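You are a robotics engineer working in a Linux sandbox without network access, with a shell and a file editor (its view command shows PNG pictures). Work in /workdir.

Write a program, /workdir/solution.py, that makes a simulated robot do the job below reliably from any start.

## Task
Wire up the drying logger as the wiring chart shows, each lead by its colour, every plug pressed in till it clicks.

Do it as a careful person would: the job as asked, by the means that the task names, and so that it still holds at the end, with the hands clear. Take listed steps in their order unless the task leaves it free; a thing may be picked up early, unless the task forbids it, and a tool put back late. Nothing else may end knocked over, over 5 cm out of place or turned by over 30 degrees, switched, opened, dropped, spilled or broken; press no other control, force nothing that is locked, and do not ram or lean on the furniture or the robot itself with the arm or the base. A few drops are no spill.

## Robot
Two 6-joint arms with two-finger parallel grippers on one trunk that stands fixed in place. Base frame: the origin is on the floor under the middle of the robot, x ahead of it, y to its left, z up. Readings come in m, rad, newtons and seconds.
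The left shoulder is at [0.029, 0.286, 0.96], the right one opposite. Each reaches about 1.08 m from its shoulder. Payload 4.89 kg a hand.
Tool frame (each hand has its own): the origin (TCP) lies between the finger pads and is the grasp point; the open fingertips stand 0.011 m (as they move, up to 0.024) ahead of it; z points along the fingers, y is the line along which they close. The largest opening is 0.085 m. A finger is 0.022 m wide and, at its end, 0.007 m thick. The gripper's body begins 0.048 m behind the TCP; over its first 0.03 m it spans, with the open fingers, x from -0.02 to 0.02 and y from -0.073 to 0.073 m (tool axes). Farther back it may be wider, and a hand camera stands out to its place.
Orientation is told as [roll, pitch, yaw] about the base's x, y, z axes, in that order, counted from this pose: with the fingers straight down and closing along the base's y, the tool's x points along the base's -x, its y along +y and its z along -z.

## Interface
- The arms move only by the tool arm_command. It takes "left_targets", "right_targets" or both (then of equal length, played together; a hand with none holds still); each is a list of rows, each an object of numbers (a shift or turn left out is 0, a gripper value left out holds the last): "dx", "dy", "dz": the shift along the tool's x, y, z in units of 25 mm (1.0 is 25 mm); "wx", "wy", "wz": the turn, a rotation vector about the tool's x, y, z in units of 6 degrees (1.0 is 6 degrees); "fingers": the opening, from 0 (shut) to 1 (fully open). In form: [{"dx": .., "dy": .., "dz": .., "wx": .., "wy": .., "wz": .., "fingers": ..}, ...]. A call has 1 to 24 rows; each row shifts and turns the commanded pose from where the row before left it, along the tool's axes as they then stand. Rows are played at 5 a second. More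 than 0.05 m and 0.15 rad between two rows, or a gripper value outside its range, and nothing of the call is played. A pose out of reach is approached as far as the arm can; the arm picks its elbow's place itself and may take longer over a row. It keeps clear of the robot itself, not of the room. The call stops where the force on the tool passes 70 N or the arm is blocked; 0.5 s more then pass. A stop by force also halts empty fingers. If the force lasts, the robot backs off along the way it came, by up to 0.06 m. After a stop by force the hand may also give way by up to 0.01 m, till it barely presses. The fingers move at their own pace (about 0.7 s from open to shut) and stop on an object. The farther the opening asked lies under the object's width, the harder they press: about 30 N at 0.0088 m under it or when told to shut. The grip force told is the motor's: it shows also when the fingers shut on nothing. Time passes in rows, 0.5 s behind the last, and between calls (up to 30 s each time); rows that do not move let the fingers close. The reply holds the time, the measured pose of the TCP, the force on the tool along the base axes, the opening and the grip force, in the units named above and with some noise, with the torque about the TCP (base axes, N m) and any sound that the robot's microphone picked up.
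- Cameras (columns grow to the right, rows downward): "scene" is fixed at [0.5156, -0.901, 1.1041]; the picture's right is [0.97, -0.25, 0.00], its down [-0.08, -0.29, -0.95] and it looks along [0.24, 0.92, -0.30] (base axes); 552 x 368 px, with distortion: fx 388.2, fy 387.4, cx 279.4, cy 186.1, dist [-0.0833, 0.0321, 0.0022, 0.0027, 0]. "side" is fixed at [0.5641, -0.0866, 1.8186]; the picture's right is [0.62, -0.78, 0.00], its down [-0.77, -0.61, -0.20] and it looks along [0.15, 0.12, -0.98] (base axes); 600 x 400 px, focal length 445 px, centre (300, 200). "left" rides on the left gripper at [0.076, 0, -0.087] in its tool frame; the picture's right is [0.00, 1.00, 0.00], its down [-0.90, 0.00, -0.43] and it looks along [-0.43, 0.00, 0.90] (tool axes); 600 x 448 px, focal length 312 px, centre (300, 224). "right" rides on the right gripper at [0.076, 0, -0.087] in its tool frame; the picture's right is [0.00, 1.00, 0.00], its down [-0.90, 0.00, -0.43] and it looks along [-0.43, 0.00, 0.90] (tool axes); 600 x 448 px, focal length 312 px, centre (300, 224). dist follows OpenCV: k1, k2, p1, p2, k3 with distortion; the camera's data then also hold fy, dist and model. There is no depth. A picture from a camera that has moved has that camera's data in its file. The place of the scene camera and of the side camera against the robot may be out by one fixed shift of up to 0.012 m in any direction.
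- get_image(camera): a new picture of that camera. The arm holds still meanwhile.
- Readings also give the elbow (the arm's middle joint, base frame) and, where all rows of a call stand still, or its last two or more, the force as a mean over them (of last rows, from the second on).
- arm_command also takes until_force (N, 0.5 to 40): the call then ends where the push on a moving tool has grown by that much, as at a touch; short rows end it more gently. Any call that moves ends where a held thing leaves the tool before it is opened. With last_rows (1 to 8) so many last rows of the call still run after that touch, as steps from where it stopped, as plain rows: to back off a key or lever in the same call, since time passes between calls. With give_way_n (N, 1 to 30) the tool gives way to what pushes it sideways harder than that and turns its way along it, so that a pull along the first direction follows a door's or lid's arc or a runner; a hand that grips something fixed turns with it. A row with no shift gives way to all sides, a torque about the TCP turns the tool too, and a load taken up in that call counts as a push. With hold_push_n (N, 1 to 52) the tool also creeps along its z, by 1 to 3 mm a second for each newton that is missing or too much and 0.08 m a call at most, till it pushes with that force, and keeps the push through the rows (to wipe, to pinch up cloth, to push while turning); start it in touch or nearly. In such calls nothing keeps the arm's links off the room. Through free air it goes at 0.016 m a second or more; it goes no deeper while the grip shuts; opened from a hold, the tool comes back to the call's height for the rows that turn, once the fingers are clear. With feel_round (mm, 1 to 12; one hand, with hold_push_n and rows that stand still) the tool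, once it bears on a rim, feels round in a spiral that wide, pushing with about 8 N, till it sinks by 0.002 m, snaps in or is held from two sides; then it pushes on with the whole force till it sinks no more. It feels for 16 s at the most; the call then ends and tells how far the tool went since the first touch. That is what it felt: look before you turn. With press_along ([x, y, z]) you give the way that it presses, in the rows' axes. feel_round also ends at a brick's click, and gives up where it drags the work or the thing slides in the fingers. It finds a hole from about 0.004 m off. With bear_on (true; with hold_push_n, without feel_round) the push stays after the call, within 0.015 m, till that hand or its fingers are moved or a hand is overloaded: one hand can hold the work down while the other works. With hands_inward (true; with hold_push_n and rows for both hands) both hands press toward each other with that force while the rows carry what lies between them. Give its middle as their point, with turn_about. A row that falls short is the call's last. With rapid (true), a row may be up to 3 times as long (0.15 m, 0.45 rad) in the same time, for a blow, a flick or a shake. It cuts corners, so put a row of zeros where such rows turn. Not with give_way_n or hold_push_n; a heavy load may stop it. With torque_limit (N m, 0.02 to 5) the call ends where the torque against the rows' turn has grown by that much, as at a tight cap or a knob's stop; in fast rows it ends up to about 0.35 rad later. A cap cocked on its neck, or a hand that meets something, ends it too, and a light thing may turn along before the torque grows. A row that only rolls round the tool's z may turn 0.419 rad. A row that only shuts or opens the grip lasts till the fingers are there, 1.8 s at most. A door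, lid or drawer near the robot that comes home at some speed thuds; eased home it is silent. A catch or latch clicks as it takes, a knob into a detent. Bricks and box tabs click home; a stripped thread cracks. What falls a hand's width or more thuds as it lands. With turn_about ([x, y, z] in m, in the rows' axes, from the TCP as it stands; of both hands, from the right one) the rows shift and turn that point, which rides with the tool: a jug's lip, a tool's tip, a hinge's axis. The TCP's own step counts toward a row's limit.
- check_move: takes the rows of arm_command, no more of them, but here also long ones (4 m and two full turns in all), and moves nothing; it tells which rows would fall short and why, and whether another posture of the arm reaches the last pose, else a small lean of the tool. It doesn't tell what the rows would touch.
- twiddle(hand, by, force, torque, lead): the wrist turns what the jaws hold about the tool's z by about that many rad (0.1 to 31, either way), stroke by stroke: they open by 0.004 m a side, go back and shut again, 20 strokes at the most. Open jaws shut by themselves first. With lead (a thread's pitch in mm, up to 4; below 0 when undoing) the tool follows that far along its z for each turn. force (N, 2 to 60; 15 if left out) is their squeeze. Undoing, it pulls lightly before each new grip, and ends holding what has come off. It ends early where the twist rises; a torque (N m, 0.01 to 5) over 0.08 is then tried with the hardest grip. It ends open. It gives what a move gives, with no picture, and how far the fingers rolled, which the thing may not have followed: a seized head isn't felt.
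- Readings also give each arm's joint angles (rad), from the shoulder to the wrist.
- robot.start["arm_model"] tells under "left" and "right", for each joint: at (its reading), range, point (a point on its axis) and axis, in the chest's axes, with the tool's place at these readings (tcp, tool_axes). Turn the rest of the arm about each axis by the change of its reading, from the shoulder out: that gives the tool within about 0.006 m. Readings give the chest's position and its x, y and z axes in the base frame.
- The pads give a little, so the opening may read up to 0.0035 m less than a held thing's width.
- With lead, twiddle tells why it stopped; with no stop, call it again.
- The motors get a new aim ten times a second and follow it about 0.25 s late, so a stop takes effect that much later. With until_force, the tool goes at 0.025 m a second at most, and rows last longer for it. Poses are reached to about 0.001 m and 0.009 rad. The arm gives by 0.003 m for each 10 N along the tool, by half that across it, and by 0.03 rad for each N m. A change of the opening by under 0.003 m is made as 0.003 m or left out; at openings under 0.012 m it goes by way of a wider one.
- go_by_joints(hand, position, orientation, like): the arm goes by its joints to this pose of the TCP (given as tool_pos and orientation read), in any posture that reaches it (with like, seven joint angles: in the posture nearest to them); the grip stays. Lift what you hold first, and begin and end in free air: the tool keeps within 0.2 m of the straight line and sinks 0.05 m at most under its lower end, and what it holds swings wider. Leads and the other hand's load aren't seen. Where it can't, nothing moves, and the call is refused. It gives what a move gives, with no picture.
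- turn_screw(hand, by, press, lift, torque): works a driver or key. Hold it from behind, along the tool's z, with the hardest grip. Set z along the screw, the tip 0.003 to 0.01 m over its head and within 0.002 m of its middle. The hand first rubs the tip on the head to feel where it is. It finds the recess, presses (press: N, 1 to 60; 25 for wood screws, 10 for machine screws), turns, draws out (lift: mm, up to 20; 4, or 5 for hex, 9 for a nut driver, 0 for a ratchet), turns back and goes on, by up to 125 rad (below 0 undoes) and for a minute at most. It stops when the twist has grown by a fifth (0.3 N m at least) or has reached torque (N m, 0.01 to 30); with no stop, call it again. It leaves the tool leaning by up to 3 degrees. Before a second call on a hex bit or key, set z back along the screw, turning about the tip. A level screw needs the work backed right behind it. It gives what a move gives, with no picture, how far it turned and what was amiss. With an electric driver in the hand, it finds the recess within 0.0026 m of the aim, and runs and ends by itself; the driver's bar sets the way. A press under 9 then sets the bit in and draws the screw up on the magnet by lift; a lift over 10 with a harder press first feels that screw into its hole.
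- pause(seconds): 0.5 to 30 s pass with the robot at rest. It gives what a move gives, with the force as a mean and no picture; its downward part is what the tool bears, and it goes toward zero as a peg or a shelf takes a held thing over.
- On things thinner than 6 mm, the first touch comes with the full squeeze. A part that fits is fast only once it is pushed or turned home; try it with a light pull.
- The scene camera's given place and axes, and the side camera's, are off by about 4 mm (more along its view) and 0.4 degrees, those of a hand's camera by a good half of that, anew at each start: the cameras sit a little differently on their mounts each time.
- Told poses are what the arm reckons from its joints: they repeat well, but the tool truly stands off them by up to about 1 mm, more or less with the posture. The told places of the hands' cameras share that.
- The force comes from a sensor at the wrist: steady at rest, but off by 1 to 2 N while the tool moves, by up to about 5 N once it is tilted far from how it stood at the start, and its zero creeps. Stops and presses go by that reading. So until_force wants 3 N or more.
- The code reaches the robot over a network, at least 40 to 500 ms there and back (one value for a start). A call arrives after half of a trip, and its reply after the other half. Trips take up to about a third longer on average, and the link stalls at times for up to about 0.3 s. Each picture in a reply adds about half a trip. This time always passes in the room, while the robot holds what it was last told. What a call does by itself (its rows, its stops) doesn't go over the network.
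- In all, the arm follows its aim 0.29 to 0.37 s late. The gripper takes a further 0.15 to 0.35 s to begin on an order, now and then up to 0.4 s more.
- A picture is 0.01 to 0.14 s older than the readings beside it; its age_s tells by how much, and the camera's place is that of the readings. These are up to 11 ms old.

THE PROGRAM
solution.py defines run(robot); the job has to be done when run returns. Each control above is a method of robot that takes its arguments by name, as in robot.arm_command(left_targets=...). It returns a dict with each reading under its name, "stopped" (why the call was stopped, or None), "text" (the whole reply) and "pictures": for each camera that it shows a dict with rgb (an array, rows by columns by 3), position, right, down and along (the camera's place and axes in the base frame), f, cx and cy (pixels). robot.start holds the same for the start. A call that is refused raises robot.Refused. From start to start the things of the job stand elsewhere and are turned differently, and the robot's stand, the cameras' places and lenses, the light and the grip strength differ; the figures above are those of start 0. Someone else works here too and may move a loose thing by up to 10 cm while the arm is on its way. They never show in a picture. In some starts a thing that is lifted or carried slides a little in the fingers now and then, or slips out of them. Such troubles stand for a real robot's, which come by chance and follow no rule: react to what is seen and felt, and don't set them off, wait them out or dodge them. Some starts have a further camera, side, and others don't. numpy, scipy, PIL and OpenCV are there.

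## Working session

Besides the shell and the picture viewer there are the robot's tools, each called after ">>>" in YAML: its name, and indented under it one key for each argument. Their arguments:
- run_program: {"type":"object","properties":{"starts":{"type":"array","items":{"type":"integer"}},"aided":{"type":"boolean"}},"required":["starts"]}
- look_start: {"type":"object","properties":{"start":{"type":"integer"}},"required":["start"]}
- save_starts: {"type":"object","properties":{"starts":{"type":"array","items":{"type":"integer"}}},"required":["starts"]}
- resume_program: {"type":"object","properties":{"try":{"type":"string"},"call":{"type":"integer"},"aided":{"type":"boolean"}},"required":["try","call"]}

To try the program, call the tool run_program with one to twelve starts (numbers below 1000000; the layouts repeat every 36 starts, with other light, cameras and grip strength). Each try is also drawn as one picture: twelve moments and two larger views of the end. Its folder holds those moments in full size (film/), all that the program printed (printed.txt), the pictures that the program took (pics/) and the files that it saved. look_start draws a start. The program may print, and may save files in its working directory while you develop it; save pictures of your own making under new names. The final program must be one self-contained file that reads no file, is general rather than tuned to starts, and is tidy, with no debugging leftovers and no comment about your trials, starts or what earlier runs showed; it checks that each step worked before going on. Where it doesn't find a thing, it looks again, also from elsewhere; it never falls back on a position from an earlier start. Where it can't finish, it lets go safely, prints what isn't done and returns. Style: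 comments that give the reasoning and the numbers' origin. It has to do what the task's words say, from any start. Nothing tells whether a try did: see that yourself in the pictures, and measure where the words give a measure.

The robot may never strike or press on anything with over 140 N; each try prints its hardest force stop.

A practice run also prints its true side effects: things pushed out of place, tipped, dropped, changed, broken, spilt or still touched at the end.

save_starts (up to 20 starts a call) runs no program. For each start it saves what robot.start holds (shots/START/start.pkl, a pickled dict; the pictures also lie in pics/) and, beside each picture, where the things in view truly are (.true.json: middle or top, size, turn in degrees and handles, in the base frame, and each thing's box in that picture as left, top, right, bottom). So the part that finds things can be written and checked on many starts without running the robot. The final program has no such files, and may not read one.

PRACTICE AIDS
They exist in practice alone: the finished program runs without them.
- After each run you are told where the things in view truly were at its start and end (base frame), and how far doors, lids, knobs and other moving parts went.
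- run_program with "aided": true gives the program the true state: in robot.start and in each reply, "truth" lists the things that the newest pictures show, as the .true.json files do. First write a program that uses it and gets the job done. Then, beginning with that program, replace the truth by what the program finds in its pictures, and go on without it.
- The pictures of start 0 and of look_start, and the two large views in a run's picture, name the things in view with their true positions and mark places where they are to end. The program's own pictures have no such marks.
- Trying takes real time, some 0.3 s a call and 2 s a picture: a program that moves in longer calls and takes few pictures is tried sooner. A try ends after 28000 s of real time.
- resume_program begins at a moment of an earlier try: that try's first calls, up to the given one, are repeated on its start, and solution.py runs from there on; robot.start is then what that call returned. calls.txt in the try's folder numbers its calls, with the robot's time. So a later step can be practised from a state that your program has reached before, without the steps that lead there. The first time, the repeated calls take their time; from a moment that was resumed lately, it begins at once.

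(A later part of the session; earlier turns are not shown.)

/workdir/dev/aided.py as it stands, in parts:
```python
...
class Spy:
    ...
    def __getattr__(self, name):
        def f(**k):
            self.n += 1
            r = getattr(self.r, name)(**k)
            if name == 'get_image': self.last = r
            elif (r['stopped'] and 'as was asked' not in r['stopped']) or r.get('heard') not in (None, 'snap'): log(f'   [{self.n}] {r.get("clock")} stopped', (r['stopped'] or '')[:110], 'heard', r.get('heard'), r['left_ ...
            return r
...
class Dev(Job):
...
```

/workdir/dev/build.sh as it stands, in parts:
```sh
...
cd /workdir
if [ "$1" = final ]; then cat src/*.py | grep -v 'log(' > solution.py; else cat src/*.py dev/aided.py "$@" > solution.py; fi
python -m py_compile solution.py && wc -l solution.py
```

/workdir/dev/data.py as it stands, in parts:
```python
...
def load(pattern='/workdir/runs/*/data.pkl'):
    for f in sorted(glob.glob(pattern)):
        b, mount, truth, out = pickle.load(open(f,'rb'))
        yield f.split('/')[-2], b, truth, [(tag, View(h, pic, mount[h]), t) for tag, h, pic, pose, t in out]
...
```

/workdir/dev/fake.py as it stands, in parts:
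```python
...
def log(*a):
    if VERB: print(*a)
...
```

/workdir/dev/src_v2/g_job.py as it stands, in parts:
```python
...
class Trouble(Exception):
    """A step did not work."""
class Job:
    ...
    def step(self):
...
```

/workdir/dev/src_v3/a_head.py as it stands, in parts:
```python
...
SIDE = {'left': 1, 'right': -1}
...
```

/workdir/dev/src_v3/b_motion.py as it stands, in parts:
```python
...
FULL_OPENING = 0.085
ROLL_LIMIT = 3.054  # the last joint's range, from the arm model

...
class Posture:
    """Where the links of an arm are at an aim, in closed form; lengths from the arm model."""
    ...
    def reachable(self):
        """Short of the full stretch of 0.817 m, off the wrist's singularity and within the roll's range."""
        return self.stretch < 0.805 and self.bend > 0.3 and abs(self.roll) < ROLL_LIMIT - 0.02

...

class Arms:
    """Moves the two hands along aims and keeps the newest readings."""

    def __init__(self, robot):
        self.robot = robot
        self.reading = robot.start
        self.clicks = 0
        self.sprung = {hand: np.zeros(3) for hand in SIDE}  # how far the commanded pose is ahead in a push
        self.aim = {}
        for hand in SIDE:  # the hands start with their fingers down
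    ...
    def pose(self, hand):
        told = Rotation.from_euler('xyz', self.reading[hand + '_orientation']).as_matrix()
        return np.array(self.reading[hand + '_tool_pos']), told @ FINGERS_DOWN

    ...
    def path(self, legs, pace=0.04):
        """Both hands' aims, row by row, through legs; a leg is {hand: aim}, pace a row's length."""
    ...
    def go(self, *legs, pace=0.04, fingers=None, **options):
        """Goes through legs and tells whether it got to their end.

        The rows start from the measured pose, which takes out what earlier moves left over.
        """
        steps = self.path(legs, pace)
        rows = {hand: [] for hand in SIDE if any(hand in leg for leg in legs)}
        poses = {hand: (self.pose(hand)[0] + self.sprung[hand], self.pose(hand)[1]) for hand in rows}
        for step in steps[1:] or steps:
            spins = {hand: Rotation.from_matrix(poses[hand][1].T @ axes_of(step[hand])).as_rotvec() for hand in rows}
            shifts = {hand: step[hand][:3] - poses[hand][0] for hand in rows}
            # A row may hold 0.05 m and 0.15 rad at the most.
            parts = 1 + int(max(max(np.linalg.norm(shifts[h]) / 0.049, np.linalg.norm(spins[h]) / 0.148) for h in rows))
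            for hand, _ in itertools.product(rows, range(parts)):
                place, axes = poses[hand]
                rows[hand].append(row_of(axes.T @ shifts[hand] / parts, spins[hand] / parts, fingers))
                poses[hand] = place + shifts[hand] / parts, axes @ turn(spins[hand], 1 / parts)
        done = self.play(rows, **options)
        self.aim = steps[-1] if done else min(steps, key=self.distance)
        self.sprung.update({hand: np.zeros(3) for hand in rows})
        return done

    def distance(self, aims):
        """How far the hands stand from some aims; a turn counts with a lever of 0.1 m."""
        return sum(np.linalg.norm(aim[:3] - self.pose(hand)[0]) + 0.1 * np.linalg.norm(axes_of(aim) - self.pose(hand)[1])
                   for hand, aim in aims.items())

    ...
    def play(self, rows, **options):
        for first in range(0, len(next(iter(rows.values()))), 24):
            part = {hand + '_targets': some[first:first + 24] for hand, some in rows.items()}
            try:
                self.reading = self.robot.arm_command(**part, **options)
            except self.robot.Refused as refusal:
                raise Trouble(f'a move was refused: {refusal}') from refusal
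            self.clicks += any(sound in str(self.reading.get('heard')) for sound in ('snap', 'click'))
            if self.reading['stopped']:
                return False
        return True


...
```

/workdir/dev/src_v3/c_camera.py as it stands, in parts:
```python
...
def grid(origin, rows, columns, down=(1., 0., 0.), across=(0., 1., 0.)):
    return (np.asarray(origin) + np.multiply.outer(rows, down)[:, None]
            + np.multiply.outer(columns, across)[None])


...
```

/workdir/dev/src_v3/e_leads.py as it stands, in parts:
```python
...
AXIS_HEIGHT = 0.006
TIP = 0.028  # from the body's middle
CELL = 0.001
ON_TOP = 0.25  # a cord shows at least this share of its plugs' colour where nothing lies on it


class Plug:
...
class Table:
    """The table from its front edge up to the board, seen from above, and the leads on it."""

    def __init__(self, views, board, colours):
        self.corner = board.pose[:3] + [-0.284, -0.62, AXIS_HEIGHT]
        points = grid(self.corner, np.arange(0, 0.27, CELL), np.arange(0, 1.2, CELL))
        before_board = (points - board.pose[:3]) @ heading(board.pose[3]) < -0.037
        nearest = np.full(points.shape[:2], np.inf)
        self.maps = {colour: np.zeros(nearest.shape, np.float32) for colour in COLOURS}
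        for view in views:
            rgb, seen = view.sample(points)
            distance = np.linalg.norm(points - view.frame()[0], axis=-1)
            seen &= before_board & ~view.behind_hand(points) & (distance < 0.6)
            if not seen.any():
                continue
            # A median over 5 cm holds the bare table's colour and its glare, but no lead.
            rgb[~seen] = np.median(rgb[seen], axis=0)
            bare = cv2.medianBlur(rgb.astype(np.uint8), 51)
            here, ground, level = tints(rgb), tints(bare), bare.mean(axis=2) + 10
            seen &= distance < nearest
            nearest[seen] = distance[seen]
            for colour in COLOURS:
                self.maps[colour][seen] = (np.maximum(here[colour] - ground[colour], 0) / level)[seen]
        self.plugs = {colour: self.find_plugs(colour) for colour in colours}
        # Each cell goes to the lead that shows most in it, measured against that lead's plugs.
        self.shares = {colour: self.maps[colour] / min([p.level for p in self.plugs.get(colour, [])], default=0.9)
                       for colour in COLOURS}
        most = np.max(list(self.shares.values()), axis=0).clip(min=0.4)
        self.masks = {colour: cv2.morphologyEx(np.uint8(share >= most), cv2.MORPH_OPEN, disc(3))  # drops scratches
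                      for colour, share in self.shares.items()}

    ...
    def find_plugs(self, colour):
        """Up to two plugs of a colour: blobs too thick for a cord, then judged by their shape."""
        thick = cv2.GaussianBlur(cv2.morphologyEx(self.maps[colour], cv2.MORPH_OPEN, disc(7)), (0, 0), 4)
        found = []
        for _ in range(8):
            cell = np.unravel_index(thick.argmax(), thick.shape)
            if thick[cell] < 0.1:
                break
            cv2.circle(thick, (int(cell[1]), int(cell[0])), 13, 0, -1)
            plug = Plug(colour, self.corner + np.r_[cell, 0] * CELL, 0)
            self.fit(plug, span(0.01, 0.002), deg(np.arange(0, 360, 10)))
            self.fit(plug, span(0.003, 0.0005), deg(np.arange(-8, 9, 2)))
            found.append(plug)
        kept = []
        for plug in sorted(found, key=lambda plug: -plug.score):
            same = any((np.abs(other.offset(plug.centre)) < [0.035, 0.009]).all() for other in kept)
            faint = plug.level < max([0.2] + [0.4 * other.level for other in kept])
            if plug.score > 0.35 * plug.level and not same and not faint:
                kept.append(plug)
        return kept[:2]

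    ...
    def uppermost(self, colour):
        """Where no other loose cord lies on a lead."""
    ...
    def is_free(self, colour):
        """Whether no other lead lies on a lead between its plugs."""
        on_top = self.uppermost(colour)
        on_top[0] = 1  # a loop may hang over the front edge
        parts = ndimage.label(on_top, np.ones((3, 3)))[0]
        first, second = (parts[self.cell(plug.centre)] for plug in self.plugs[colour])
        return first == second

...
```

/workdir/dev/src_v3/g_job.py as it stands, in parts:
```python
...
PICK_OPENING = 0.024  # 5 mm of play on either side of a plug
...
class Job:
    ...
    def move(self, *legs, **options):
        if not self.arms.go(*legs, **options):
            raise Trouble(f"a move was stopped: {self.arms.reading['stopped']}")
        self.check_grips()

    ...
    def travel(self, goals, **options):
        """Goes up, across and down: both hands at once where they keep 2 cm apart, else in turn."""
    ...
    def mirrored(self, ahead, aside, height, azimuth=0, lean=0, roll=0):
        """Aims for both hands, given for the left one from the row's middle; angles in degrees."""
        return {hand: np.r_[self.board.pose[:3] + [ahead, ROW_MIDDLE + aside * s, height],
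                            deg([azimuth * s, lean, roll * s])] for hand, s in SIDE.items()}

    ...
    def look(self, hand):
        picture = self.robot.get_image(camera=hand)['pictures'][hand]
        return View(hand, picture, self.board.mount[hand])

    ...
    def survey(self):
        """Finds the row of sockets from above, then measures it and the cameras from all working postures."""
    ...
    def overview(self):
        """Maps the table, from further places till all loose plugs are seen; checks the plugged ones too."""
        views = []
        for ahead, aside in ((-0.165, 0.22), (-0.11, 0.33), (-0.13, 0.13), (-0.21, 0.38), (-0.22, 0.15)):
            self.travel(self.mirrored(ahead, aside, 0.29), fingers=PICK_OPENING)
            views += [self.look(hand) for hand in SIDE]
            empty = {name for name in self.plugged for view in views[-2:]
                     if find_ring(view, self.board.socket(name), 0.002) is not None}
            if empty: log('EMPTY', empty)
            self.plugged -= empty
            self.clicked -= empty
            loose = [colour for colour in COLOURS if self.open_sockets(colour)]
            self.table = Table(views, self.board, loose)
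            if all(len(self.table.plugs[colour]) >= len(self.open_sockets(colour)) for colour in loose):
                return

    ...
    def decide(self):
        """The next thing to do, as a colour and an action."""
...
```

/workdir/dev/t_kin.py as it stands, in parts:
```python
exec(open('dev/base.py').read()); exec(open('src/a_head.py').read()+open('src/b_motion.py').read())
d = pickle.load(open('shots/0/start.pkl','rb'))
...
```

View /workdir/v/o.png

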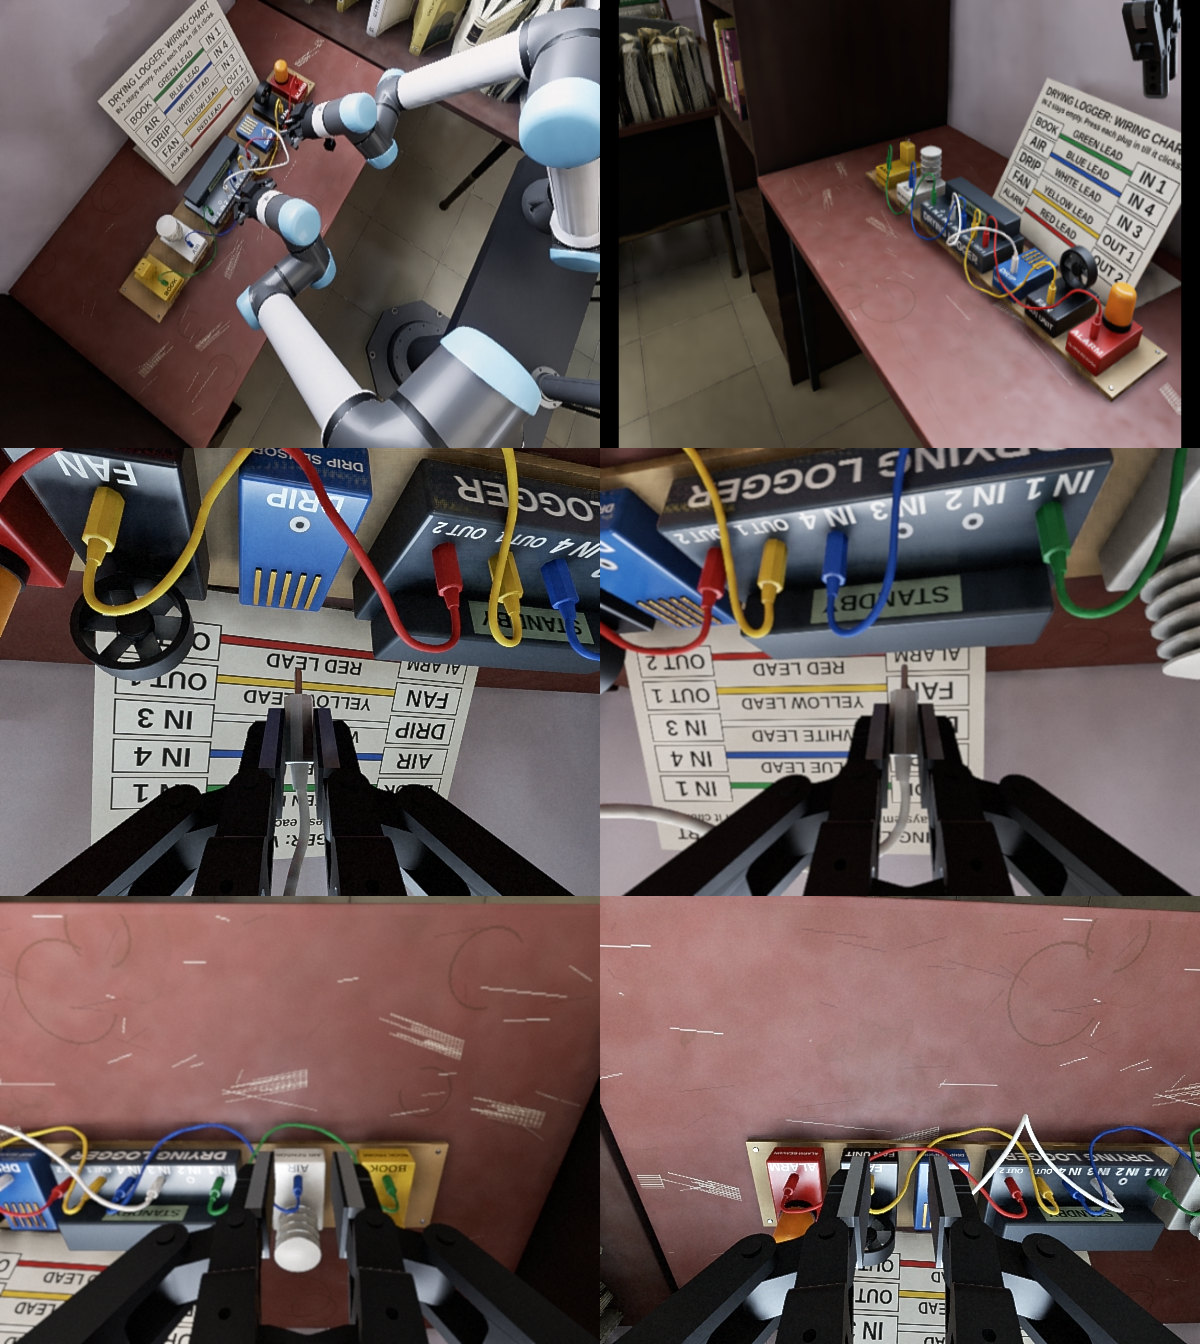

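View /workdir/runs/022_start124/film.png

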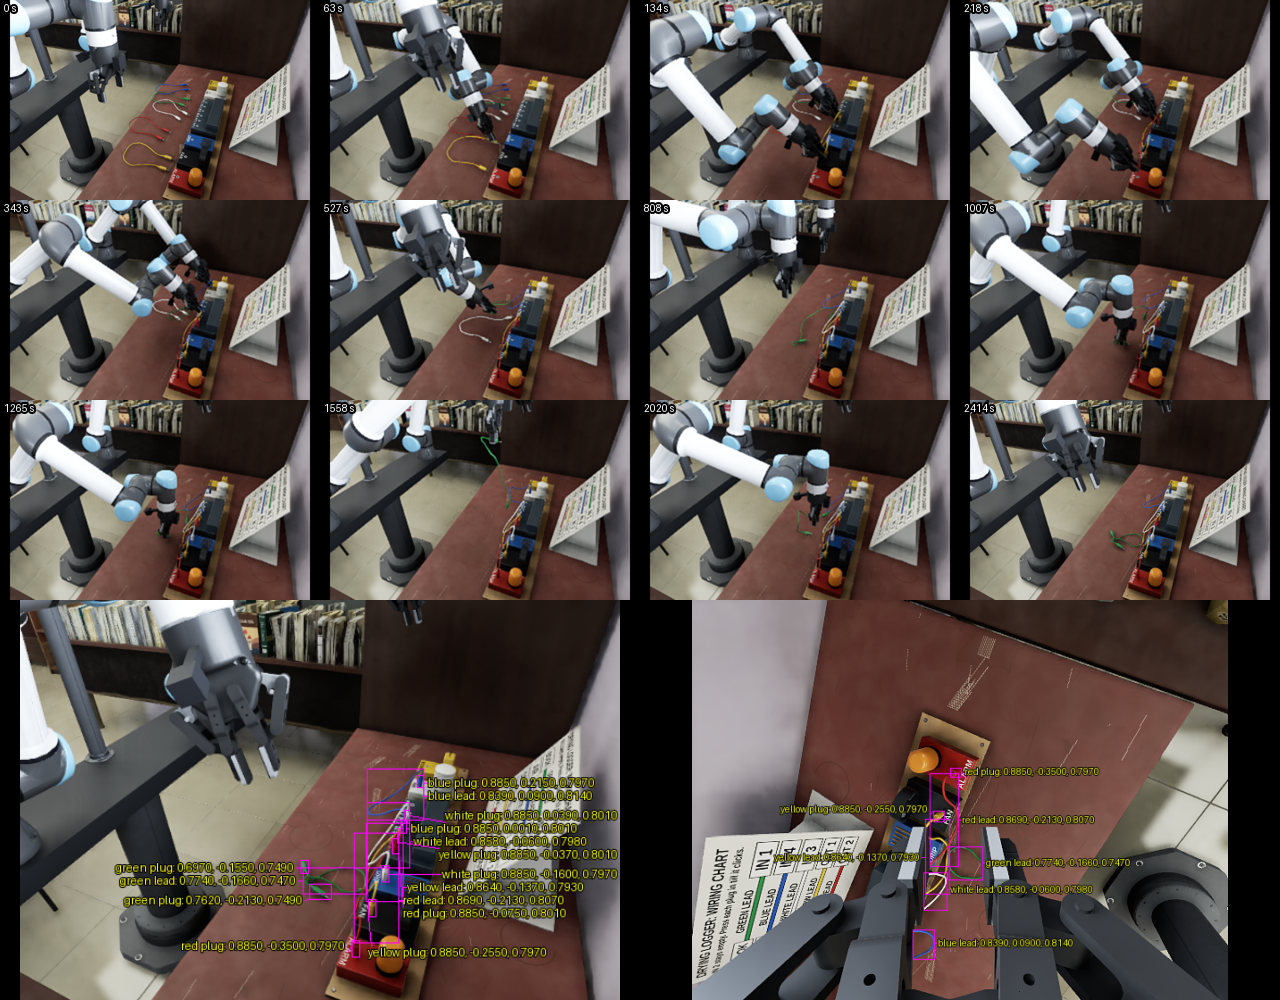

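```bash
cd /workdir && python - <<'EOF'
import re
def sub(path, old, new, count=1):
    s=open(path).read(); assert s.count(old)>=1, (path, old); assert count!=1 or s.count(old)==1, (path, old, s.count(old)); open(path,'w').write(s.replace(old,new))
b='src/b_motion.py'
sub(b,"ROLL_LIMIT = 3.054  # the last joint's range, from the arm model","ROLL_LIMIT = 3.03  # just short of the last joint's range of 3.054 in the arm model")
sub(b,"abs(self.roll) < ROLL_LIMIT - 0.02","abs(self.roll) < ROLL_LIMIT")
sub(b,'''class Arms:
''','''def within_roll(hand, aim):
    """The aim, rolled back as far as the last joint's range asks."""
    roll = Posture(hand, aim).roll
    return aim + [0, 0, 0, 0, 0, SIDE[hand] * (roll - np.clip(roll, -ROLL_LIMIT, ROLL_LIMIT))]


class Arms:
''')
sub(b,'''        steps = self.path(legs, pace)
''','''        steps = [{hand: within_roll(hand, aim) for hand, aim in step.items()} for step in self.path(legs, pace)]
''')
sub(b,'''        done = self.play(rows, **options)
        self.aim = steps[-1]''','''        # To fall a little short of the end does no harm.
        done = self.play(rows, **options) or not self.reading['stopped'] and self.distance(steps[-1]) < 0.02
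        self.aim = steps[-1]''')
sub(b,'''            if self.reading['stopped']:
                return False''','''            if self.reading['stopped'] or 'out of reach' in self.reading['text']:
                return False''')
g='src/g_job.py'
sub(g,'''raise Trouble(f"a move was stopped: {self.arms.reading['stopped']}")''','''raise Trouble(f"a move was stopped: {self.arms.reading['stopped'] or 'out of reach'}")''')
sub(g,'''        for ahead, aside in ((-0.165, 0.22), (-0.11, 0.33), (-0.13, 0.13), (-0.21, 0.38), (-0.22, 0.15)):
            self.travel(self.mirrored(ahead, aside, 0.29), fingers=PICK_OPENING)
            views += [self.look(hand) for hand in SIDE]
''','''        # The first lookout shows the loops that hang over the table's edge, the second the plugs and sockets.
        for lookouts in ([(-0.245, 0.22), (-0.12, 0.22)], [(-0.11, 0.35)], [(-0.13, 0.13)], [(-0.19, 0.38)]):
            for ahead, aside in lookouts:
                self.travel(self.mirrored(ahead, aside, 0.29), fingers=PICK_OPENING)
                views += [self.look(hand) for hand in SIDE]
''')
e='src/e_leads.py'
sub(e,'''    """The table from its front edge up to the board, seen from above, and the leads on it."""''','''    """The table up to the board, seen from above, and the leads on it and over its front edge."""''')
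sub(e,'''        self.corner = board.pose[:3] + [-0.284, -0.62, AXIS_HEIGHT]
        points = grid(self.corner, np.arange(0, 0.27, CELL), np.arange(0, 1.2, CELL))
''','''        self.corner = board.pose[:3] + [-EDGE - OVERHANG, -0.62, AXIS_HEIGHT]
        points = grid(self.corner, np.arange(0, EDGE + OVERHANG, CELL), np.arange(0, 1.2, CELL))
''')
sub(e,'''CELL = 0.001
''','''CELL = 0.001
EDGE = 0.284  # the table's front edge lies this far before the sockets
OVERHANG = 0.1  # and a lead's loop may stand out over it
''')
sub(e,'''        found = []
''','''        thick[:int(OVERHANG / CELL)] = 0
        found = []
''')
sub(e,'''        on_top = self.uppermost(colour)
        on_top[0] = 1  # a loop may hang over the front edge
        parts = ndimage.label(on_top, np.ones((3, 3)))[0]''','''        parts = ndimage.label(self.uppermost(colour), np.ones((3, 3)))[0]''')
sub('dev/aided.py',"            elif (r['stopped']","            elif 'out of reach' in r['text']: log(f'   [{self.n}] REACH', [l for l in r['text'].split('\\n') if 'out of reach' in l])\n            elif (r['stopped']")
EOF
cat > dev/x_look.py <<'EOF'
def _run(robot):
    j = Dev(robot); j.survey(); j.overview()
    log(f'--- step at call {j.robot.n}, clock', j.arms.reading['clock'])
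    c, act = j.decide(); log(c, act.func.__name__, act.args)
EOF
dev/build.sh dev/x_look.py; cat dev/fake.py | head -60; python - <<'EOF'
import glob,json
for s in range(36):
    fs=glob.glob(f'/workdir/shots/{s}/pics/*.true.json')+glob.glob(f'/workdir/shots/{s}/*.true.json')
    ch=None
    for f in fs:
        t=json.load(open(f)); t=t if isinstance(t,list) else t.get('things',t)
        for x in t:
            if 'chart' in x['name']: ch=x
    print(s, ch and (ch.get('centre'), ch.get('yaw')), end='; ')
EOF
```

```text
1283 solution.py
"""Kinematic stand-in: checks reach, room and arm gaps along all paths for all layouts."""
import glob, json, sys, pickle
for f in sorted(glob.glob('/workdir/src/*.py')): exec(open(f).read())
np.set_printoptions(precision=3, suppress=True, linewidth=200)
VERB='-v' in sys.argv
def log(*a):
    if VERB: print(*a)
Plug.__repr__ = lambda p: f'{p.colour[0]}({p.centre[0]:.3f},{p.centre[1]:.3f})@{np.degrees(p.azimuth):.0f}'
class FakeArms(Arms):
    def __init__(s, start, job):
        s.job=job; s.aim={h:np.r_[start[h+'_tool_pos'],0,0,0] for h in SIDE}; s.w={h:.085 for h in SIDE}; s.reading={'stopped':None,'clock':0,'left_grip_force':0,'right_grip_force':0}; s.worst=(1,''); s.bad=set(); s.rows=0; s.clicks=0
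    def pose(s,h): return s.aim[h][:3].copy(), axes_of(s.aim[h])
    def force(s,h): return np.zeros(3)
    def opening(s,h): return s.w[h]
    def grip(s,hands,o):
        for h in hands: s.w[h]=o or .0128
    def nudge(s,h,shift,*a,**k): s.clicks+=1; s.aim[h]=s.aim[h]+np.r_[np.array(shift)*(.44 if shift[2]>-.01 else .78),0,0,0]
    def go(s,*legs,pace=.04,**k):
        steps=s.path(legs); fr=sys._getframe(1); names=[]; s.rows+=len(s.path(legs,pace))+4
        while fr and len(names)<4: names.append(fr.f_code.co_name); fr=fr.f_back
        tag='<'.join(n for n in names if n!='move')
        for st in steps[1:]:
            P={h:Posture(h,st[h]) for h in SIDE}
            g=P['left'].gap(P['right'])
            if g<s.worst[0]: s.worst=(round(g,3),tag)
            for h in SIDE:
                if not P[h].reachable(): s.bad.add((tag,h,'reach' if P[h].stretch>.805 else 'bend' if P[h].bend<.3 else 'roll'))
                elif not s.job.fits_room(P[h]) and 'enter' not in tag and 'back_off' not in tag and 'press' not in tag and not ('carry' in tag and st[h][2]<.9): s.bad.add((tag,h,'room'))
        s.aim=steps[-1]; return True
class FakeTable:
    def __init__(s,plugs): s.plugs=plugs
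    def is_free(s,c): return True
    def crowding(s,*a): return 0
    def clutter(s,*a): return 0
    def shows(s,*a): return False
    def centroid(s,c): return np.mean([p.centre-0.1*heading(p.azimuth) for p in s.plugs[c]],0)
class R:
    n=0
    def pause(s,**k): pass
class Fake(Job):
    def __init__(s,n,jit):
        start=pickle.load(open(f'/workdir/shots/{n}/start.pkl','rb'))
        t=json.load(open(glob.glob(f'/workdir/shots/{n}/pics/*scene*.true.json')[0])); t=t if isinstance(t,list) else t.get('things',t)
        s.robot=R(); s.board=Board(); s.board.pose=np.array([.886,-.03 if n==0 else .022,.74,0]); s.arms=FakeArms(start,s)
        s.held, s.taken_at, s.entered, s.plugged = {}, {}, set(), set(); s.clicked=set(); s.free_force={h:np.zeros(3) for h in SIDE}; s.tries=dict.fromkeys(COLOURS,0); s.mishaps=dict.fromkeys(COLOURS,0); s.rng=np.random.default_rng(n+jit)
        s.P={}
        for c in COLOURS:
            d=np.r_[s.rng.uniform(-.05,0),s.rng.uniform(-.09,.09),0]*(jit>0)
            s.P[c]=[Plug(c,np.array(x['centre'])+d,wrap(deg(x['yaw']+90))) for x in t if x['name']==c+' plug']
            for p in s.P[c]: p.centre[0]=max(p.centre[0],.66)
        s.shifts=0; s.lay=0
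    def survey(s): s.arms.aim={h:np.array([.8,.14*k,.85,0,LEAN,np.pi*k]) for h,k in SIDE.items()}
    def overview(s):
        s.travel(s.mirrored(-.165,.22,.29))
        s.table=FakeTable({c:s.P[c] for c in COLOURS if s.open_sockets(c)})
    def enter(s,hand,socket): s.move({hand:s.over(hand,socket-0.009*UP)})
    def shift(s,plug,goal):
        super().shift(plug,goal); plug.azimuth+=.37*wrap(goal.azimuth-plug.azimuth)+plug.offset(goal.centre)[1]/.3+s.rng.normal()*deg(8); plug.centre=goal.centre; s.shifts+=1
    def lay_out(s,hand,put,side):
        super().lay_out(hand,put,side); s.lay+=1; s.P[s.cur]=list(s.free_places(s.cur).values())
0 None; 1 None; 2 None; 3 None; 4 None; 5 None; 6 None; 7 None; 8 None; 9 None; 10 None; 11 None; 12 None; 13 None; 14 None; 15 None; 16 None; 17 None; 18 None; 19 None; 20 None; 21 None; 22 None; 23 None; 24 None; 25 None; 26 None; 27 None; 28 None; 29 None; 30 None; 31 None; 32 None; 33 None; 34 None; 35 None; 
```

>>> run_program:
  starts: [123,124,125,139,140,141,142,41,48,54,55,71]
  aided: true

```text
start 123: the program ran to its end; ended at 43 s after 23 calls; force stops 0; side effects: none; picture: runs/024_start123/film.png
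truly, at the start (base frame, m): green lead middle [0.687, 0.129, 0.743]; green plug middle [0.803, 0.108, 0.746], turned -114.0 degrees; green plug middle [0.78, 0.057, 0.746], turned -114.0 degrees; blue lead middle [0.672, 0.288, 0.743]; blue plug middle [0.784, 0.25, 0.746], turned -123.0 degrees; blue plug middle [0.754, 0.203, 0.746], turned -123.0 degrees; white lead middle [0.7, -0.037, 0.743]; white plug middle [0.812, -0.002, 0.746], turned -87.0 degrees; white plug middle [0.816, -0.058, 0.746], turned -87.0 degrees; yellow lead middle [0.653, -0.465, 0.743]; yellow plug middle [0.749, -0.396, 0.746], turned -68.0 degrees; yellow plug middle [0.77, -0.448, 0.746], turned -68.0 degrees; red lead middle [0.645, -0.315, 0.743]; red plug middle [0.74, -0.245, 0.746], turned -67.0 degrees; red plug middle [0.762, -0.296, 0.746], turned -67.0 degrees
truly, at the end (base frame, m): green lead middle [0.687, 0.129, 0.743]; green plug middle [0.803, 0.108, 0.746], turned -114.0 degrees; green plug middle [0.78, 0.057, 0.746], turned -114.0 degrees; blue lead middle [0.672, 0.288, 0.743]; blue plug middle [0.784, 0.25, 0.746], turned -123.0 degrees; blue plug middle [0.754, 0.203, 0.746], turned -123.0 degrees; white lead middle [0.7, -0.037, 0.743]; white plug middle [0.812, -0.002, 0.746], turned -87.0 degrees; white plug middle [0.816, -0.058, 0.746], turned -87.0 degrees; yellow lead middle [0.653, -0.465, 0.743]; yellow plug middle [0.749, -0.396, 0.746], turned -68.0 degrees; yellow plug middle [0.77, -0.448, 0.746], turned -68.0 degrees; red lead middle [0.645, -0.315, 0.743]; red plug middle [0.74, -0.245, 0.746], turned -67.0 degrees; red plug middle [0.762, -0.296, 0.746], turned -67.0 degrees; wiring chart middle [1.113, -0.004, 0.873], turned -87.0 degrees

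start 124: the program ran to its end; ended at 38 s after 23 calls; force stops 0; side effects: none; picture: runs/024_start124/film.png
truly, at the start (base frame, m): green lead middle [0.652, 0.135, 0.745]; green plug middle [0.771, 0.166, 0.746], turned -85.0 degrees; green plug middle [0.763, 0.103, 0.747], turned -98.0 degrees; blue lead middle [0.627, 0.231, 0.743]; blue plug middle [0.713, 0.311, 0.746], turned -60.0 degrees; blue plug middle [0.74, 0.262, 0.746], turned -61.0 degrees; white lead middle [0.683, 0.061, 0.743]; white plug middle [0.799, 0.041, 0.746], turned -113.0 degrees; white plug middle [0.777, -0.01, 0.746], turned -113.0 degrees; yellow lead middle [0.702, -0.282, 0.743]; yellow plug middle [0.817, -0.255, 0.746], turned -91.0 degrees; yellow plug middle [0.816, -0.311, 0.746], turned -91.0 degrees; red lead middle [0.634, -0.119, 0.743]; red plug middle [0.752, -0.113, 0.746], turned -101.0 degrees; red plug middle [0.742, -0.168, 0.746], turned -101.0 degrees
truly, at the end (base frame, m): green lead middle [0.652, 0.135, 0.745]; green plug middle [0.771, 0.166, 0.746], turned -85.0 degrees; green plug middle [0.763, 0.103, 0.747], turned -98.0 degrees; blue lead middle [0.627, 0.231, 0.743]; blue plug middle [0.713, 0.311, 0.746], turned -60.0 degrees; blue plug middle [0.74, 0.262, 0.746], turned -61.0 degrees; white lead middle [0.683, 0.061, 0.743]; white plug middle [0.799, 0.041, 0.746], turned -113.0 degrees; white plug middle [0.777, -0.01, 0.746], turned -113.0 degrees; yellow lead middle [0.702, -0.282, 0.743]; yellow plug middle [0.817, -0.255, 0.746], turned -91.0 degrees; yellow plug middle [0.816, -0.311, 0.746], turned -91.0 degrees; red lead middle [0.634, -0.119, 0.743]; red plug middle [0.752, -0.113, 0.746],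 turned -101.0 degrees; red plug middle [0.742, -0.168, 0.746], turned -101.0 degrees

start 125: the program ran to its end; ended at 36 s after 23 calls; force stops 0; side effects: none; picture: runs/024_start125/film.png
truly, at the start (base frame, m): green lead middle [0.689, 0.09, 0.743]; green plug middle [0.795, 0.142, 0.746], turned -78.0 degrees; green plug middle [0.806, 0.088, 0.746], turned -80.0 degrees; blue lead middle [0.669, 0.369, 0.743]; blue plug middle [0.786, 0.385, 0.746], turned -96.0 degrees; blue plug middle [0.78, 0.329, 0.746], turned -96.0 degrees; white lead middle [0.656, -0.017, 0.745]; white plug middle [0.758, 0.029, 0.746], turned -83.0 degrees; white plug middle [0.779, -0.023, 0.746], turned -77.0 degrees; yellow lead middle [0.659, -0.265, 0.743]; yellow plug middle [0.777, -0.256, 0.746], turned -99.0 degrees; yellow plug middle [0.768, -0.311, 0.746], turned -99.0 degrees; red lead middle [0.639, -0.11, 0.743]; red plug middle [0.755, -0.091, 0.746], turned -92.0 degrees; red plug middle [0.752, -0.146, 0.746], turned -95.0 degrees
truly, at the end (base frame, m): green lead middle [0.689, 0.09, 0.743]; green plug middle [0.795, 0.142, 0.746], turned -78.0 degrees; green plug middle [0.806, 0.088, 0.746], turned -80.0 degrees; blue lead middle [0.669, 0.369, 0.743]; blue plug middle [0.786, 0.385, 0.746], turned -96.0 degrees; blue plug middle [0.78, 0.329, 0.746], turned -96.0 degrees; white lead middle [0.656, -0.017, 0.745]; white plug middle [0.758, 0.029, 0.746], turned -83.0 degrees; white plug middle [0.779, -0.023, 0.746], turned -77.0 degrees; yellow lead middle [0.659, -0.265, 0.743]; yellow plug middle [0.777, -0.256, 0.746], turned -99.0 degrees; yellow plug middle [0.768, -0.311, 0.746], turned -99.0 degrees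; red lead middle [0.639, -0.11, 0.743]; red plug middle [0.755, -0.091, 0.746], turned -92.0 degrees; red plug middle [0.752, -0.146, 0.746], turned -95.0 degrees; wiring chart middle [1.126, -0.117, 0.873], turned -95.0 degrees

start 139: the program ran to its end; ended at 30 s after 23 calls; force stops 0; side effects: none; picture: runs/024_start139/film.png
truly, at the start (base frame, m): green lead middle [0.685, 0.238, 0.743]; green plug middle [0.802, 0.224, 0.746], turned -110.0 degrees; green plug middle [0.782, 0.172, 0.746], turned -111.0 degrees; blue lead middle [0.618, 0.367, 0.742]; blue plug middle [0.734, 0.348, 0.746], turned -113.0 degrees; blue plug middle [0.713, 0.3, 0.746], turned -113.0 degrees; white lead middle [0.689, 0.003, 0.743]; white plug middle [0.806, 0.011, 0.746], turned -100.0 degrees; white plug middle [0.797, -0.044, 0.746], turned -100.0 degrees; yellow lead middle [0.576, -0.289, 0.737]; yellow plug middle [0.693, -0.278, 0.746], turned -98.0 degrees; yellow plug middle [0.685, -0.332, 0.746], turned -98.0 degrees; red lead middle [0.718, -0.184, 0.743]; red plug middle [0.803, -0.102, 0.746], turned -60.0 degrees; red plug middle [0.831, -0.151, 0.746], turned -60.0 degrees
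truly, at the end (base frame, m): green lead middle [0.685, 0.238, 0.743]; green plug middle [0.802, 0.224, 0.746], turned -110.0 degrees; green plug middle [0.782, 0.172, 0.746], turned -111.0 degrees; blue lead middle [0.618, 0.367, 0.742]; blue plug middle [0.734, 0.348, 0.746], turned -113.0 degrees; blue plug middle [0.713, 0.3, 0.746], turned -113.0 degrees; white lead middle [0.689, 0.003, 0.743]; white plug middle [0.806, 0.011, 0.746], turned -100.0 degrees; white plug middle [0.797, -0.044, 0.746], turned -100.0 degrees; yellow lead middle [0.576, -0.289, 0.737]; yellow plug middle [0.693, -0.278, 0.746], turned -98.0 degrees; yellow plug middle [0.685, -0.332, 0.746], turned -98.0 degrees; red lead middle [0.718, -0.184, 0.743]; red plug middle [0.803, -0.102, 0.746], turned -60.0 degrees; red plug middle [0.831, -0.151, 0.746], turned -60.0 degrees; wiring chart middle [1.124, -0.068, 0.873], turned -84.0 degrees

start 140: the program ran to its end; ended at 37 s after 23 calls; force stops 0; side effects: none; picture: runs/024_start140/film.png
truly, at the start (base frame, m): green lead middle [0.679, 0.098, 0.743]; green plug middle [0.758, 0.186, 0.746], turned -55.0 degrees; green plug middle [0.789, 0.14, 0.746], turned -55.0 degrees; blue lead middle [0.62, 0.26, 0.742]; blue plug middle [0.724, 0.316, 0.746], turned -76.0 degrees; blue plug middle [0.737, 0.262, 0.746], turned -76.0 degrees; white lead middle [0.712, -0.025, 0.743]; white plug middle [0.809, 0.042, 0.746], turned -69.0 degrees; white plug middle [0.829, -0.01, 0.746], turned -69.0 degrees; yellow lead middle [0.695, -0.269, 0.743]; yellow plug middle [0.813, -0.274, 0.746], turned -106.0 degrees; yellow plug middle [0.797, -0.328, 0.746], turned -106.0 degrees; red lead middle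 [0.671, -0.234, 0.743]; red plug middle [0.749, -0.145, 0.746], turned -55.0 degrees; red plug middle [0.781, -0.191, 0.746], turned -55.0 degrees
truly, at the end (base frame, m): green lead middle [0.679, 0.098, 0.743]; green plug middle [0.758, 0.186, 0.746], turned -55.0 degrees; green plug middle [0.789, 0.14, 0.746], turned -55.0 degrees; blue lead middle [0.62, 0.26, 0.742]; blue plug middle [0.724, 0.316, 0.746], turned -76.0 degrees; blue plug middle [0.737, 0.262, 0.746], turned -76.0 degrees; white lead middle [0.712, -0.025, 0.743]; white plug middle [0.809, 0.042, 0.746], turned -69.0 degrees; white plug middle [0.829, -0.01, 0.746], turned -69.0 degrees; yellow lead middle [0.695, -0.269, 0.743]; yellow plug middle [0.813, -0.274, 0.746], turned -106.0 degrees; yellow plug middle [0.797, -0.328, 0.746], turned -106.0 degrees; red lead middle [0.671, -0.234, 0.743]; red plug middle [0.749, -0.145, 0.746], turned -55.0 degrees; red plug middle [0.781, -0.191, 0.746], turned -55.0 degrees

start 141: the program ran to its end; ended at 30 s after 23 calls; force stops 0; side effects: none; picture: runs/024_start141/film.png
truly, at the start (base frame, m): green lead middle [0.699, 0.146, 0.744]; green plug middle [0.822, 0.177, 0.746], turned -87.0 degrees; green plug middle [0.806, 0.117, 0.746], turned -89.0 degrees; blue lead middle [0.685, 0.36, 0.743]; blue plug middle [0.803, 0.366, 0.746], turned -101.0 degrees; blue plug middle [0.792, 0.312, 0.746], turned -101.0 degrees; white lead middle [0.674, 0.04, 0.743]; white plug middle [0.79, 0.032, 0.746], turned -107.0 degrees; white plug middle [0.775, -0.022, 0.746], turned -108.0 degrees; yellow lead middle [0.647, -0.351, 0.744]; yellow plug middle [0.753, -0.299, 0.747], turned -76.0 degrees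; yellow plug middle [0.765, -0.354, 0.746], turned -79.0 degrees; red lead middle [0.669, -0.256, 0.743]; red plug middle [0.742, -0.163, 0.746], turned -51.0 degrees; red plug middle [0.776, -0.207, 0.746], turned -53.0 degrees
truly, at the end (base frame, m): green lead middle [0.699, 0.146, 0.744]; green plug middle [0.822, 0.177, 0.746], turned -87.0 degrees; green plug middle [0.806, 0.117, 0.746], turned -89.0 degrees; blue lead middle [0.685, 0.36, 0.743]; blue plug middle [0.803, 0.366, 0.746], turned -101.0 degrees; blue plug middle [0.792, 0.312, 0.746], turned -101.0 degrees; white lead middle [0.674, 0.04, 0.743]; white plug middle [0.79, 0.032, 0.746], turned -107.0 degrees; white plug middle [0.775, -0.022, 0.746], turned -108.0 degrees; yellow lead middle [0.647, -0.351, 0.744]; yellow plug middle [0.753, -0.299, 0.747], turned -76.0 degrees; yellow plug middle [0.765, -0.354, 0.746], turned -79.0 degrees; red lead middle [0.669, -0.256, 0.743]; red plug middle [0.742, -0.163, 0.746], turned -51.0 degrees; red plug middle [0.776, -0.207, 0.746], turned -53.0 degrees

start 142: the program ran to its end; ended at 32 s after 23 calls; force stops 0; side effects: none; picture: runs/024_start142/film.png
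truly, at the start (base frame, m): green lead middle [0.642, 0.134, 0.743]; green plug middle [0.74, 0.199, 0.746], turned -70.0 degrees; green plug middle [0.759, 0.147, 0.746], turned -70.0 degrees; blue lead middle [0.604, 0.273, 0.741]; blue plug middle [0.719, 0.296, 0.746], turned -92.0 degrees; blue plug middle [0.717, 0.241, 0.746], turned -92.0 degrees; white lead middle [0.68, -0.059, 0.743]; white plug middle [0.773, 0.013, 0.746], turned -66.0 degrees; white plug middle [0.796, -0.038, 0.746], turned -66.0 degrees; yellow lead middle [0.699, -0.285, 0.743]; yellow plug middle [0.8, -0.224, 0.746], turned -73.0 degrees; yellow plug middle [0.816, -0.277, 0.746], turned -73.0 degrees; red lead middle [0.659, -0.114, 0.744]; red plug middle [0.773, -0.094, 0.747], turned -95.0 degrees; red plug middle [0.775, -0.151, 0.746], turned -92.0 degrees
truly, at the end (base frame, m): green lead middle [0.642, 0.134, 0.743]; green plug middle [0.74, 0.199, 0.746], turned -70.0 degrees; green plug middle [0.759, 0.147, 0.746], turned -70.0 degrees; blue lead middle [0.604, 0.273, 0.741]; blue plug middle [0.719, 0.296, 0.746], turned -92.0 degrees; blue plug middle [0.717, 0.241, 0.746], turned -92.0 degrees; white lead middle [0.68, -0.059, 0.743]; white plug middle [0.773, 0.013, 0.746], turned -66.0 degrees; white plug middle [0.796, -0.038, 0.746], turned -66.0 degrees; yellow lead middle [0.699, -0.285, 0.743]; yellow plug middle [0.8, -0.224, 0.746], turned -73.0 degrees; yellow plug middle [0.816, -0.277, 0.746], turned -73.0 degrees; red lead middle [0.659, -0.114, 0.744]; red plug middle [0.773, -0.094, 0.747], turned -95.0 degrees; red plug middle [0.775, -0.151, 0.746], turned -92.0 degrees

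start 41: the program ran to its end; ended at 29 s after 23 calls; force stops 0; side effects: none; picture: runs/024_start41/film.png
truly, at the start (base frame, m): green lead middle [0.687, 0.076, 0.743]; green plug middle [0.796, 0.128, 0.746], turned -75.0 degrees; green plug middle [0.804, 0.073, 0.746], turned -84.0 degrees; blue lead middle [0.594, 0.298, 0.74]; blue plug middle [0.706, 0.336, 0.746], turned -85.0 degrees; blue plug middle [0.711, 0.282, 0.746], turned -85.0 degrees; white lead middle [0.661, 0.041, 0.743]; white plug middle [0.781, 0.023, 0.747], turned -108.0 degrees; white plug middle [0.755, -0.022, 0.746], turned -110.0 degrees; yellow lead middle [0.691, -0.382, 0.743]; yellow plug middle [0.774, -0.298, 0.746], turned -59.0 degrees; yellow plug middle [0.803, -0.345, 0.746], turned -59.0 degrees; red lead middle [0.644, -0.084, 0.743]; red plug middle [0.762, -0.092, 0.746], turned -107.0 degrees; red plug middle [0.745, -0.145, 0.746], turned -107.0 degrees
truly, at the end (base frame, m): green lead middle [0.687, 0.076, 0.743]; green plug middle [0.796, 0.128, 0.746], turned -75.0 degrees; green plug middle [0.804, 0.073, 0.746], turned -84.0 degrees; blue lead middle [0.594, 0.298, 0.74]; blue plug middle [0.706, 0.336, 0.746], turned -85.0 degrees; blue plug middle [0.711, 0.282, 0.746], turned -85.0 degrees; white lead middle [0.661, 0.041, 0.743]; white plug middle [0.781, 0.023, 0.747], turned -108.0 degrees; white plug middle [0.755, -0.022, 0.746], turned -110.0 degrees; yellow lead middle [0.691, -0.382, 0.743]; yellow plug middle [0.774, -0.298, 0.746], turned -59.0 degrees; yellow plug middle [0.803, -0.345, 0.746], turned -59.0 degrees; red lead middle [0.644, -0.084, 0.743]; red plug middle [0.762, -0.092, 0.746],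 turned -107.0 degrees; red plug middle [0.745, -0.145, 0.746], turned -107.0 degrees; wiring chart middle [1.145, -0.079, 0.873], turned -84.0 degrees

start 48: the program ran to its end; ended at 34 s after 23 calls; force stops 0; side effects: none; picture: runs/024_start48/film.png
truly, at the start (base frame, m): green lead middle [0.707, 0.22, 0.743]; green plug middle [0.825, 0.209, 0.746], turned -109.0 degrees; green plug middle [0.806, 0.156, 0.746], turned -109.0 degrees; blue lead middle [0.65, 0.35, 0.743]; blue plug middle [0.767, 0.359, 0.746], turned -100.0 degrees; blue plug middle [0.758, 0.304, 0.746], turned -100.0 degrees; white lead middle [0.714, 0.026, 0.744]; white plug middle [0.804, 0.1, 0.746], turned -63.0 degrees; white plug middle [0.83, 0.051, 0.746], turned -65.0 degrees; yellow lead middle [0.625, -0.248, 0.742]; yellow plug middle [0.743, -0.262, 0.746], turned -111.0 degrees; yellow plug middle [0.723, -0.314, 0.746], turned -111.0 degrees; red lead middle [0.664, -0.088, 0.744]; red plug middle [0.776, -0.092, 0.746], turned -107.0 degrees; red plug middle [0.77, -0.146, 0.746], turned -104.0 degrees
truly, at the end (base frame, m): green lead middle [0.707, 0.22, 0.743]; green plug middle [0.825, 0.209, 0.746], turned -109.0 degrees; green plug middle [0.806, 0.156, 0.746], turned -109.0 degrees; blue lead middle [0.65, 0.35, 0.743]; blue plug middle [0.767, 0.359, 0.746], turned -100.0 degrees; blue plug middle [0.758, 0.304, 0.746], turned -100.0 degrees; white lead middle [0.714, 0.026, 0.744]; white plug middle [0.804, 0.1, 0.746], turned -63.0 degrees; white plug middle [0.83, 0.051, 0.746], turned -65.0 degrees; yellow lead middle [0.625, -0.248, 0.742]; yellow plug middle [0.743, -0.262, 0.746], turned -111.0 degrees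; yellow plug middle [0.723, -0.314, 0.746], turned -111.0 degrees; red lead middle [0.664, -0.088, 0.744]; red plug middle [0.776, -0.092, 0.746], turned -107.0 degrees; red plug middle [0.77, -0.146, 0.746], turned -104.0 degrees

start 54: the program ran to its end; ended at 28 s after 23 calls; force stops 0; side effects: none; picture: runs/024_start54/film.png
truly, at the start (base frame, m): green lead middle [0.657, 0.211, 0.743]; green plug middle [0.774, 0.198, 0.746], turned -111.0 degrees; green plug middle [0.755, 0.145, 0.746], turned -110.0 degrees; blue lead middle [0.64, 0.319, 0.744]; blue plug middle [0.764, 0.329, 0.746], turned -97.0 degrees; blue plug middle [0.742, 0.265, 0.747], turned -102.0 degrees; white lead middle [0.662, -0.06, 0.743]; white plug middle [0.75, 0.025, 0.746], turned -60.0 degrees; white plug middle [0.769, -0.028, 0.746], turned -56.0 degrees; yellow lead middle [0.624, -0.289, 0.742]; yellow plug middle [0.742, -0.29, 0.746], turned -104.0 degrees; yellow plug middle [0.728, -0.344, 0.746], turned -104.0 degrees; red lead middle [0.707, -0.167, 0.744]; red plug middle [0.794, -0.089, 0.746], turned -64.0 degrees; red plug middle [0.822, -0.138, 0.746], turned -64.0 degrees
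truly, at the end (base frame, m): green lead middle [0.657, 0.211, 0.743]; green plug middle [0.774, 0.198, 0.746], turned -111.0 degrees; green plug middle [0.755, 0.145, 0.746], turned -110.0 degrees; blue lead middle [0.64, 0.319, 0.744]; blue plug middle [0.764, 0.329, 0.746], turned -97.0 degrees; blue plug middle [0.742, 0.265, 0.747], turned -102.0 degrees; white lead middle [0.662, -0.06, 0.743]; white plug middle [0.75, 0.025, 0.746], turned -60.0 degrees; white plug middle [0.769, -0.028, 0.746], turned -56.0 degrees; yellow lead middle [0.624, -0.289, 0.742]; yellow plug middle [0.742, -0.29, 0.746], turned -104.0 degrees; yellow plug middle [0.728, -0.344, 0.746], turned -104.0 degrees; red lead middle [0.707, -0.167, 0.744]; red plug middle [0.794, -0.089, 0.746], turned -64.0 degrees; red plug middle [0.822, -0.138, 0.746], turned -64.0 degrees; wiring chart middle [1.138, -0.071, 0.873], turned -84.0 degrees

start 55: the program ran to its end; ended at 30 s after 23 calls; force stops 0; side effects: none; picture: runs/024_start55/film.png
truly, at the start (base frame, m): green lead middle [0.697, 0.145, 0.744]; green plug middle [0.813, 0.162, 0.746], turned -94.0 degrees; green plug middle [0.809, 0.107, 0.747], turned -94.0 degrees; blue lead middle [0.629, 0.345, 0.742]; blue plug middle [0.747, 0.339, 0.746], turned -107.0 degrees; blue plug middle [0.73, 0.286, 0.746], turned -107.0 degrees; white lead middle [0.711, 0.098, 0.743]; white plug middle [0.821, 0.051, 0.746], turned -127.0 degrees; white plug middle [0.783, 0.008, 0.746], turned -124.0 degrees; yellow lead middle [0.683, -0.267, 0.744]; yellow plug middle [0.796, -0.304, 0.746], turned -120.0 degrees; yellow plug middle [0.767, -0.35, 0.746], turned -121.0 degrees; red lead middle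 [0.646, -0.158, 0.743]; red plug middle [0.735, -0.079, 0.746], turned -61.0 degrees; red plug middle [0.759, -0.13, 0.746], turned -61.0 degrees
truly, at the end (base frame, m): green lead middle [0.697, 0.145, 0.744]; green plug middle [0.813, 0.162, 0.746], turned -94.0 degrees; green plug middle [0.809, 0.107, 0.747], turned -94.0 degrees; blue lead middle [0.629, 0.345, 0.742]; blue plug middle [0.747, 0.339, 0.746], turned -107.0 degrees; blue plug middle [0.73, 0.286, 0.746], turned -107.0 degrees; white lead middle [0.711, 0.098, 0.743]; white plug middle [0.821, 0.051, 0.746], turned -127.0 degrees; white plug middle [0.783, 0.008, 0.746], turned -124.0 degrees; yellow lead middle [0.683, -0.267, 0.744]; yellow plug middle [0.796, -0.304, 0.746], turned -120.0 degrees; yellow plug middle [0.767, -0.35, 0.746], turned -121.0 degrees; red lead middle [0.646, -0.158, 0.743]; red plug middle [0.735, -0.079, 0.746], turned -61.0 degrees; red plug middle [0.759, -0.13, 0.746], turned -61.0 degrees

start 71: the program ran to its end; ended at 37 s after 23 calls; force stops 0; side effects: none; picture: runs/024_start71/film.png
truly, at the start (base frame, m): green lead middle [0.703, 0.14, 0.743]; green plug middle [0.801, 0.204, 0.747], turned -73.0 degrees; green plug middle [0.823, 0.15, 0.746], turned -72.0 degrees; blue lead middle [0.704, 0.21, 0.744]; blue plug middle [0.78, 0.299, 0.746], turned -53.0 degrees; blue plug middle [0.814, 0.255, 0.746], turned -55.0 degrees; white lead middle [0.689, 0.011, 0.743]; white plug middle [0.803, 0.041, 0.746], turned -89.0 degrees; white plug middle [0.804, -0.015, 0.746], turned -89.0 degrees; yellow lead middle [0.679, -0.353, 0.743]; yellow plug middle [0.793, -0.324, 0.746], turned -90.0 degrees; yellow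 plug middle [0.793, -0.38, 0.746], turned -90.0 degrees; red lead middle [0.658, -0.203, 0.743]; red plug middle [0.74, -0.118, 0.746], turned -57.0 degrees; red plug middle [0.77, -0.165, 0.746], turned -57.0 degrees
truly, at the end (base frame, m): green lead middle [0.703, 0.14, 0.743]; green plug middle [0.801, 0.204, 0.747], turned -73.0 degrees; green plug middle [0.823, 0.15, 0.746], turned -72.0 degrees; blue lead middle [0.704, 0.21, 0.744]; blue plug middle [0.78, 0.299, 0.746], turned -53.0 degrees; blue plug middle [0.814, 0.255, 0.746], turned -55.0 degrees; white lead middle [0.689, 0.011, 0.743]; white plug middle [0.803, 0.041, 0.746], turned -89.0 degrees; white plug middle [0.804, -0.015, 0.746], turned -89.0 degrees; yellow lead middle [0.679, -0.353, 0.743]; yellow plug middle [0.793, -0.324, 0.746], turned -90.0 degrees; yellow plug middle [0.793, -0.38, 0.746], turned -90.0 degrees; red lead middle [0.658, -0.203, 0.743]; red plug middle [0.74, -0.118, 0.746], turned -57.0 degrees; red plug middle [0.77, -0.165, 0.746], turned -57.0 degrees; wiring chart middle [1.131, -0.107, 0.873], turned -92.0 degrees
```

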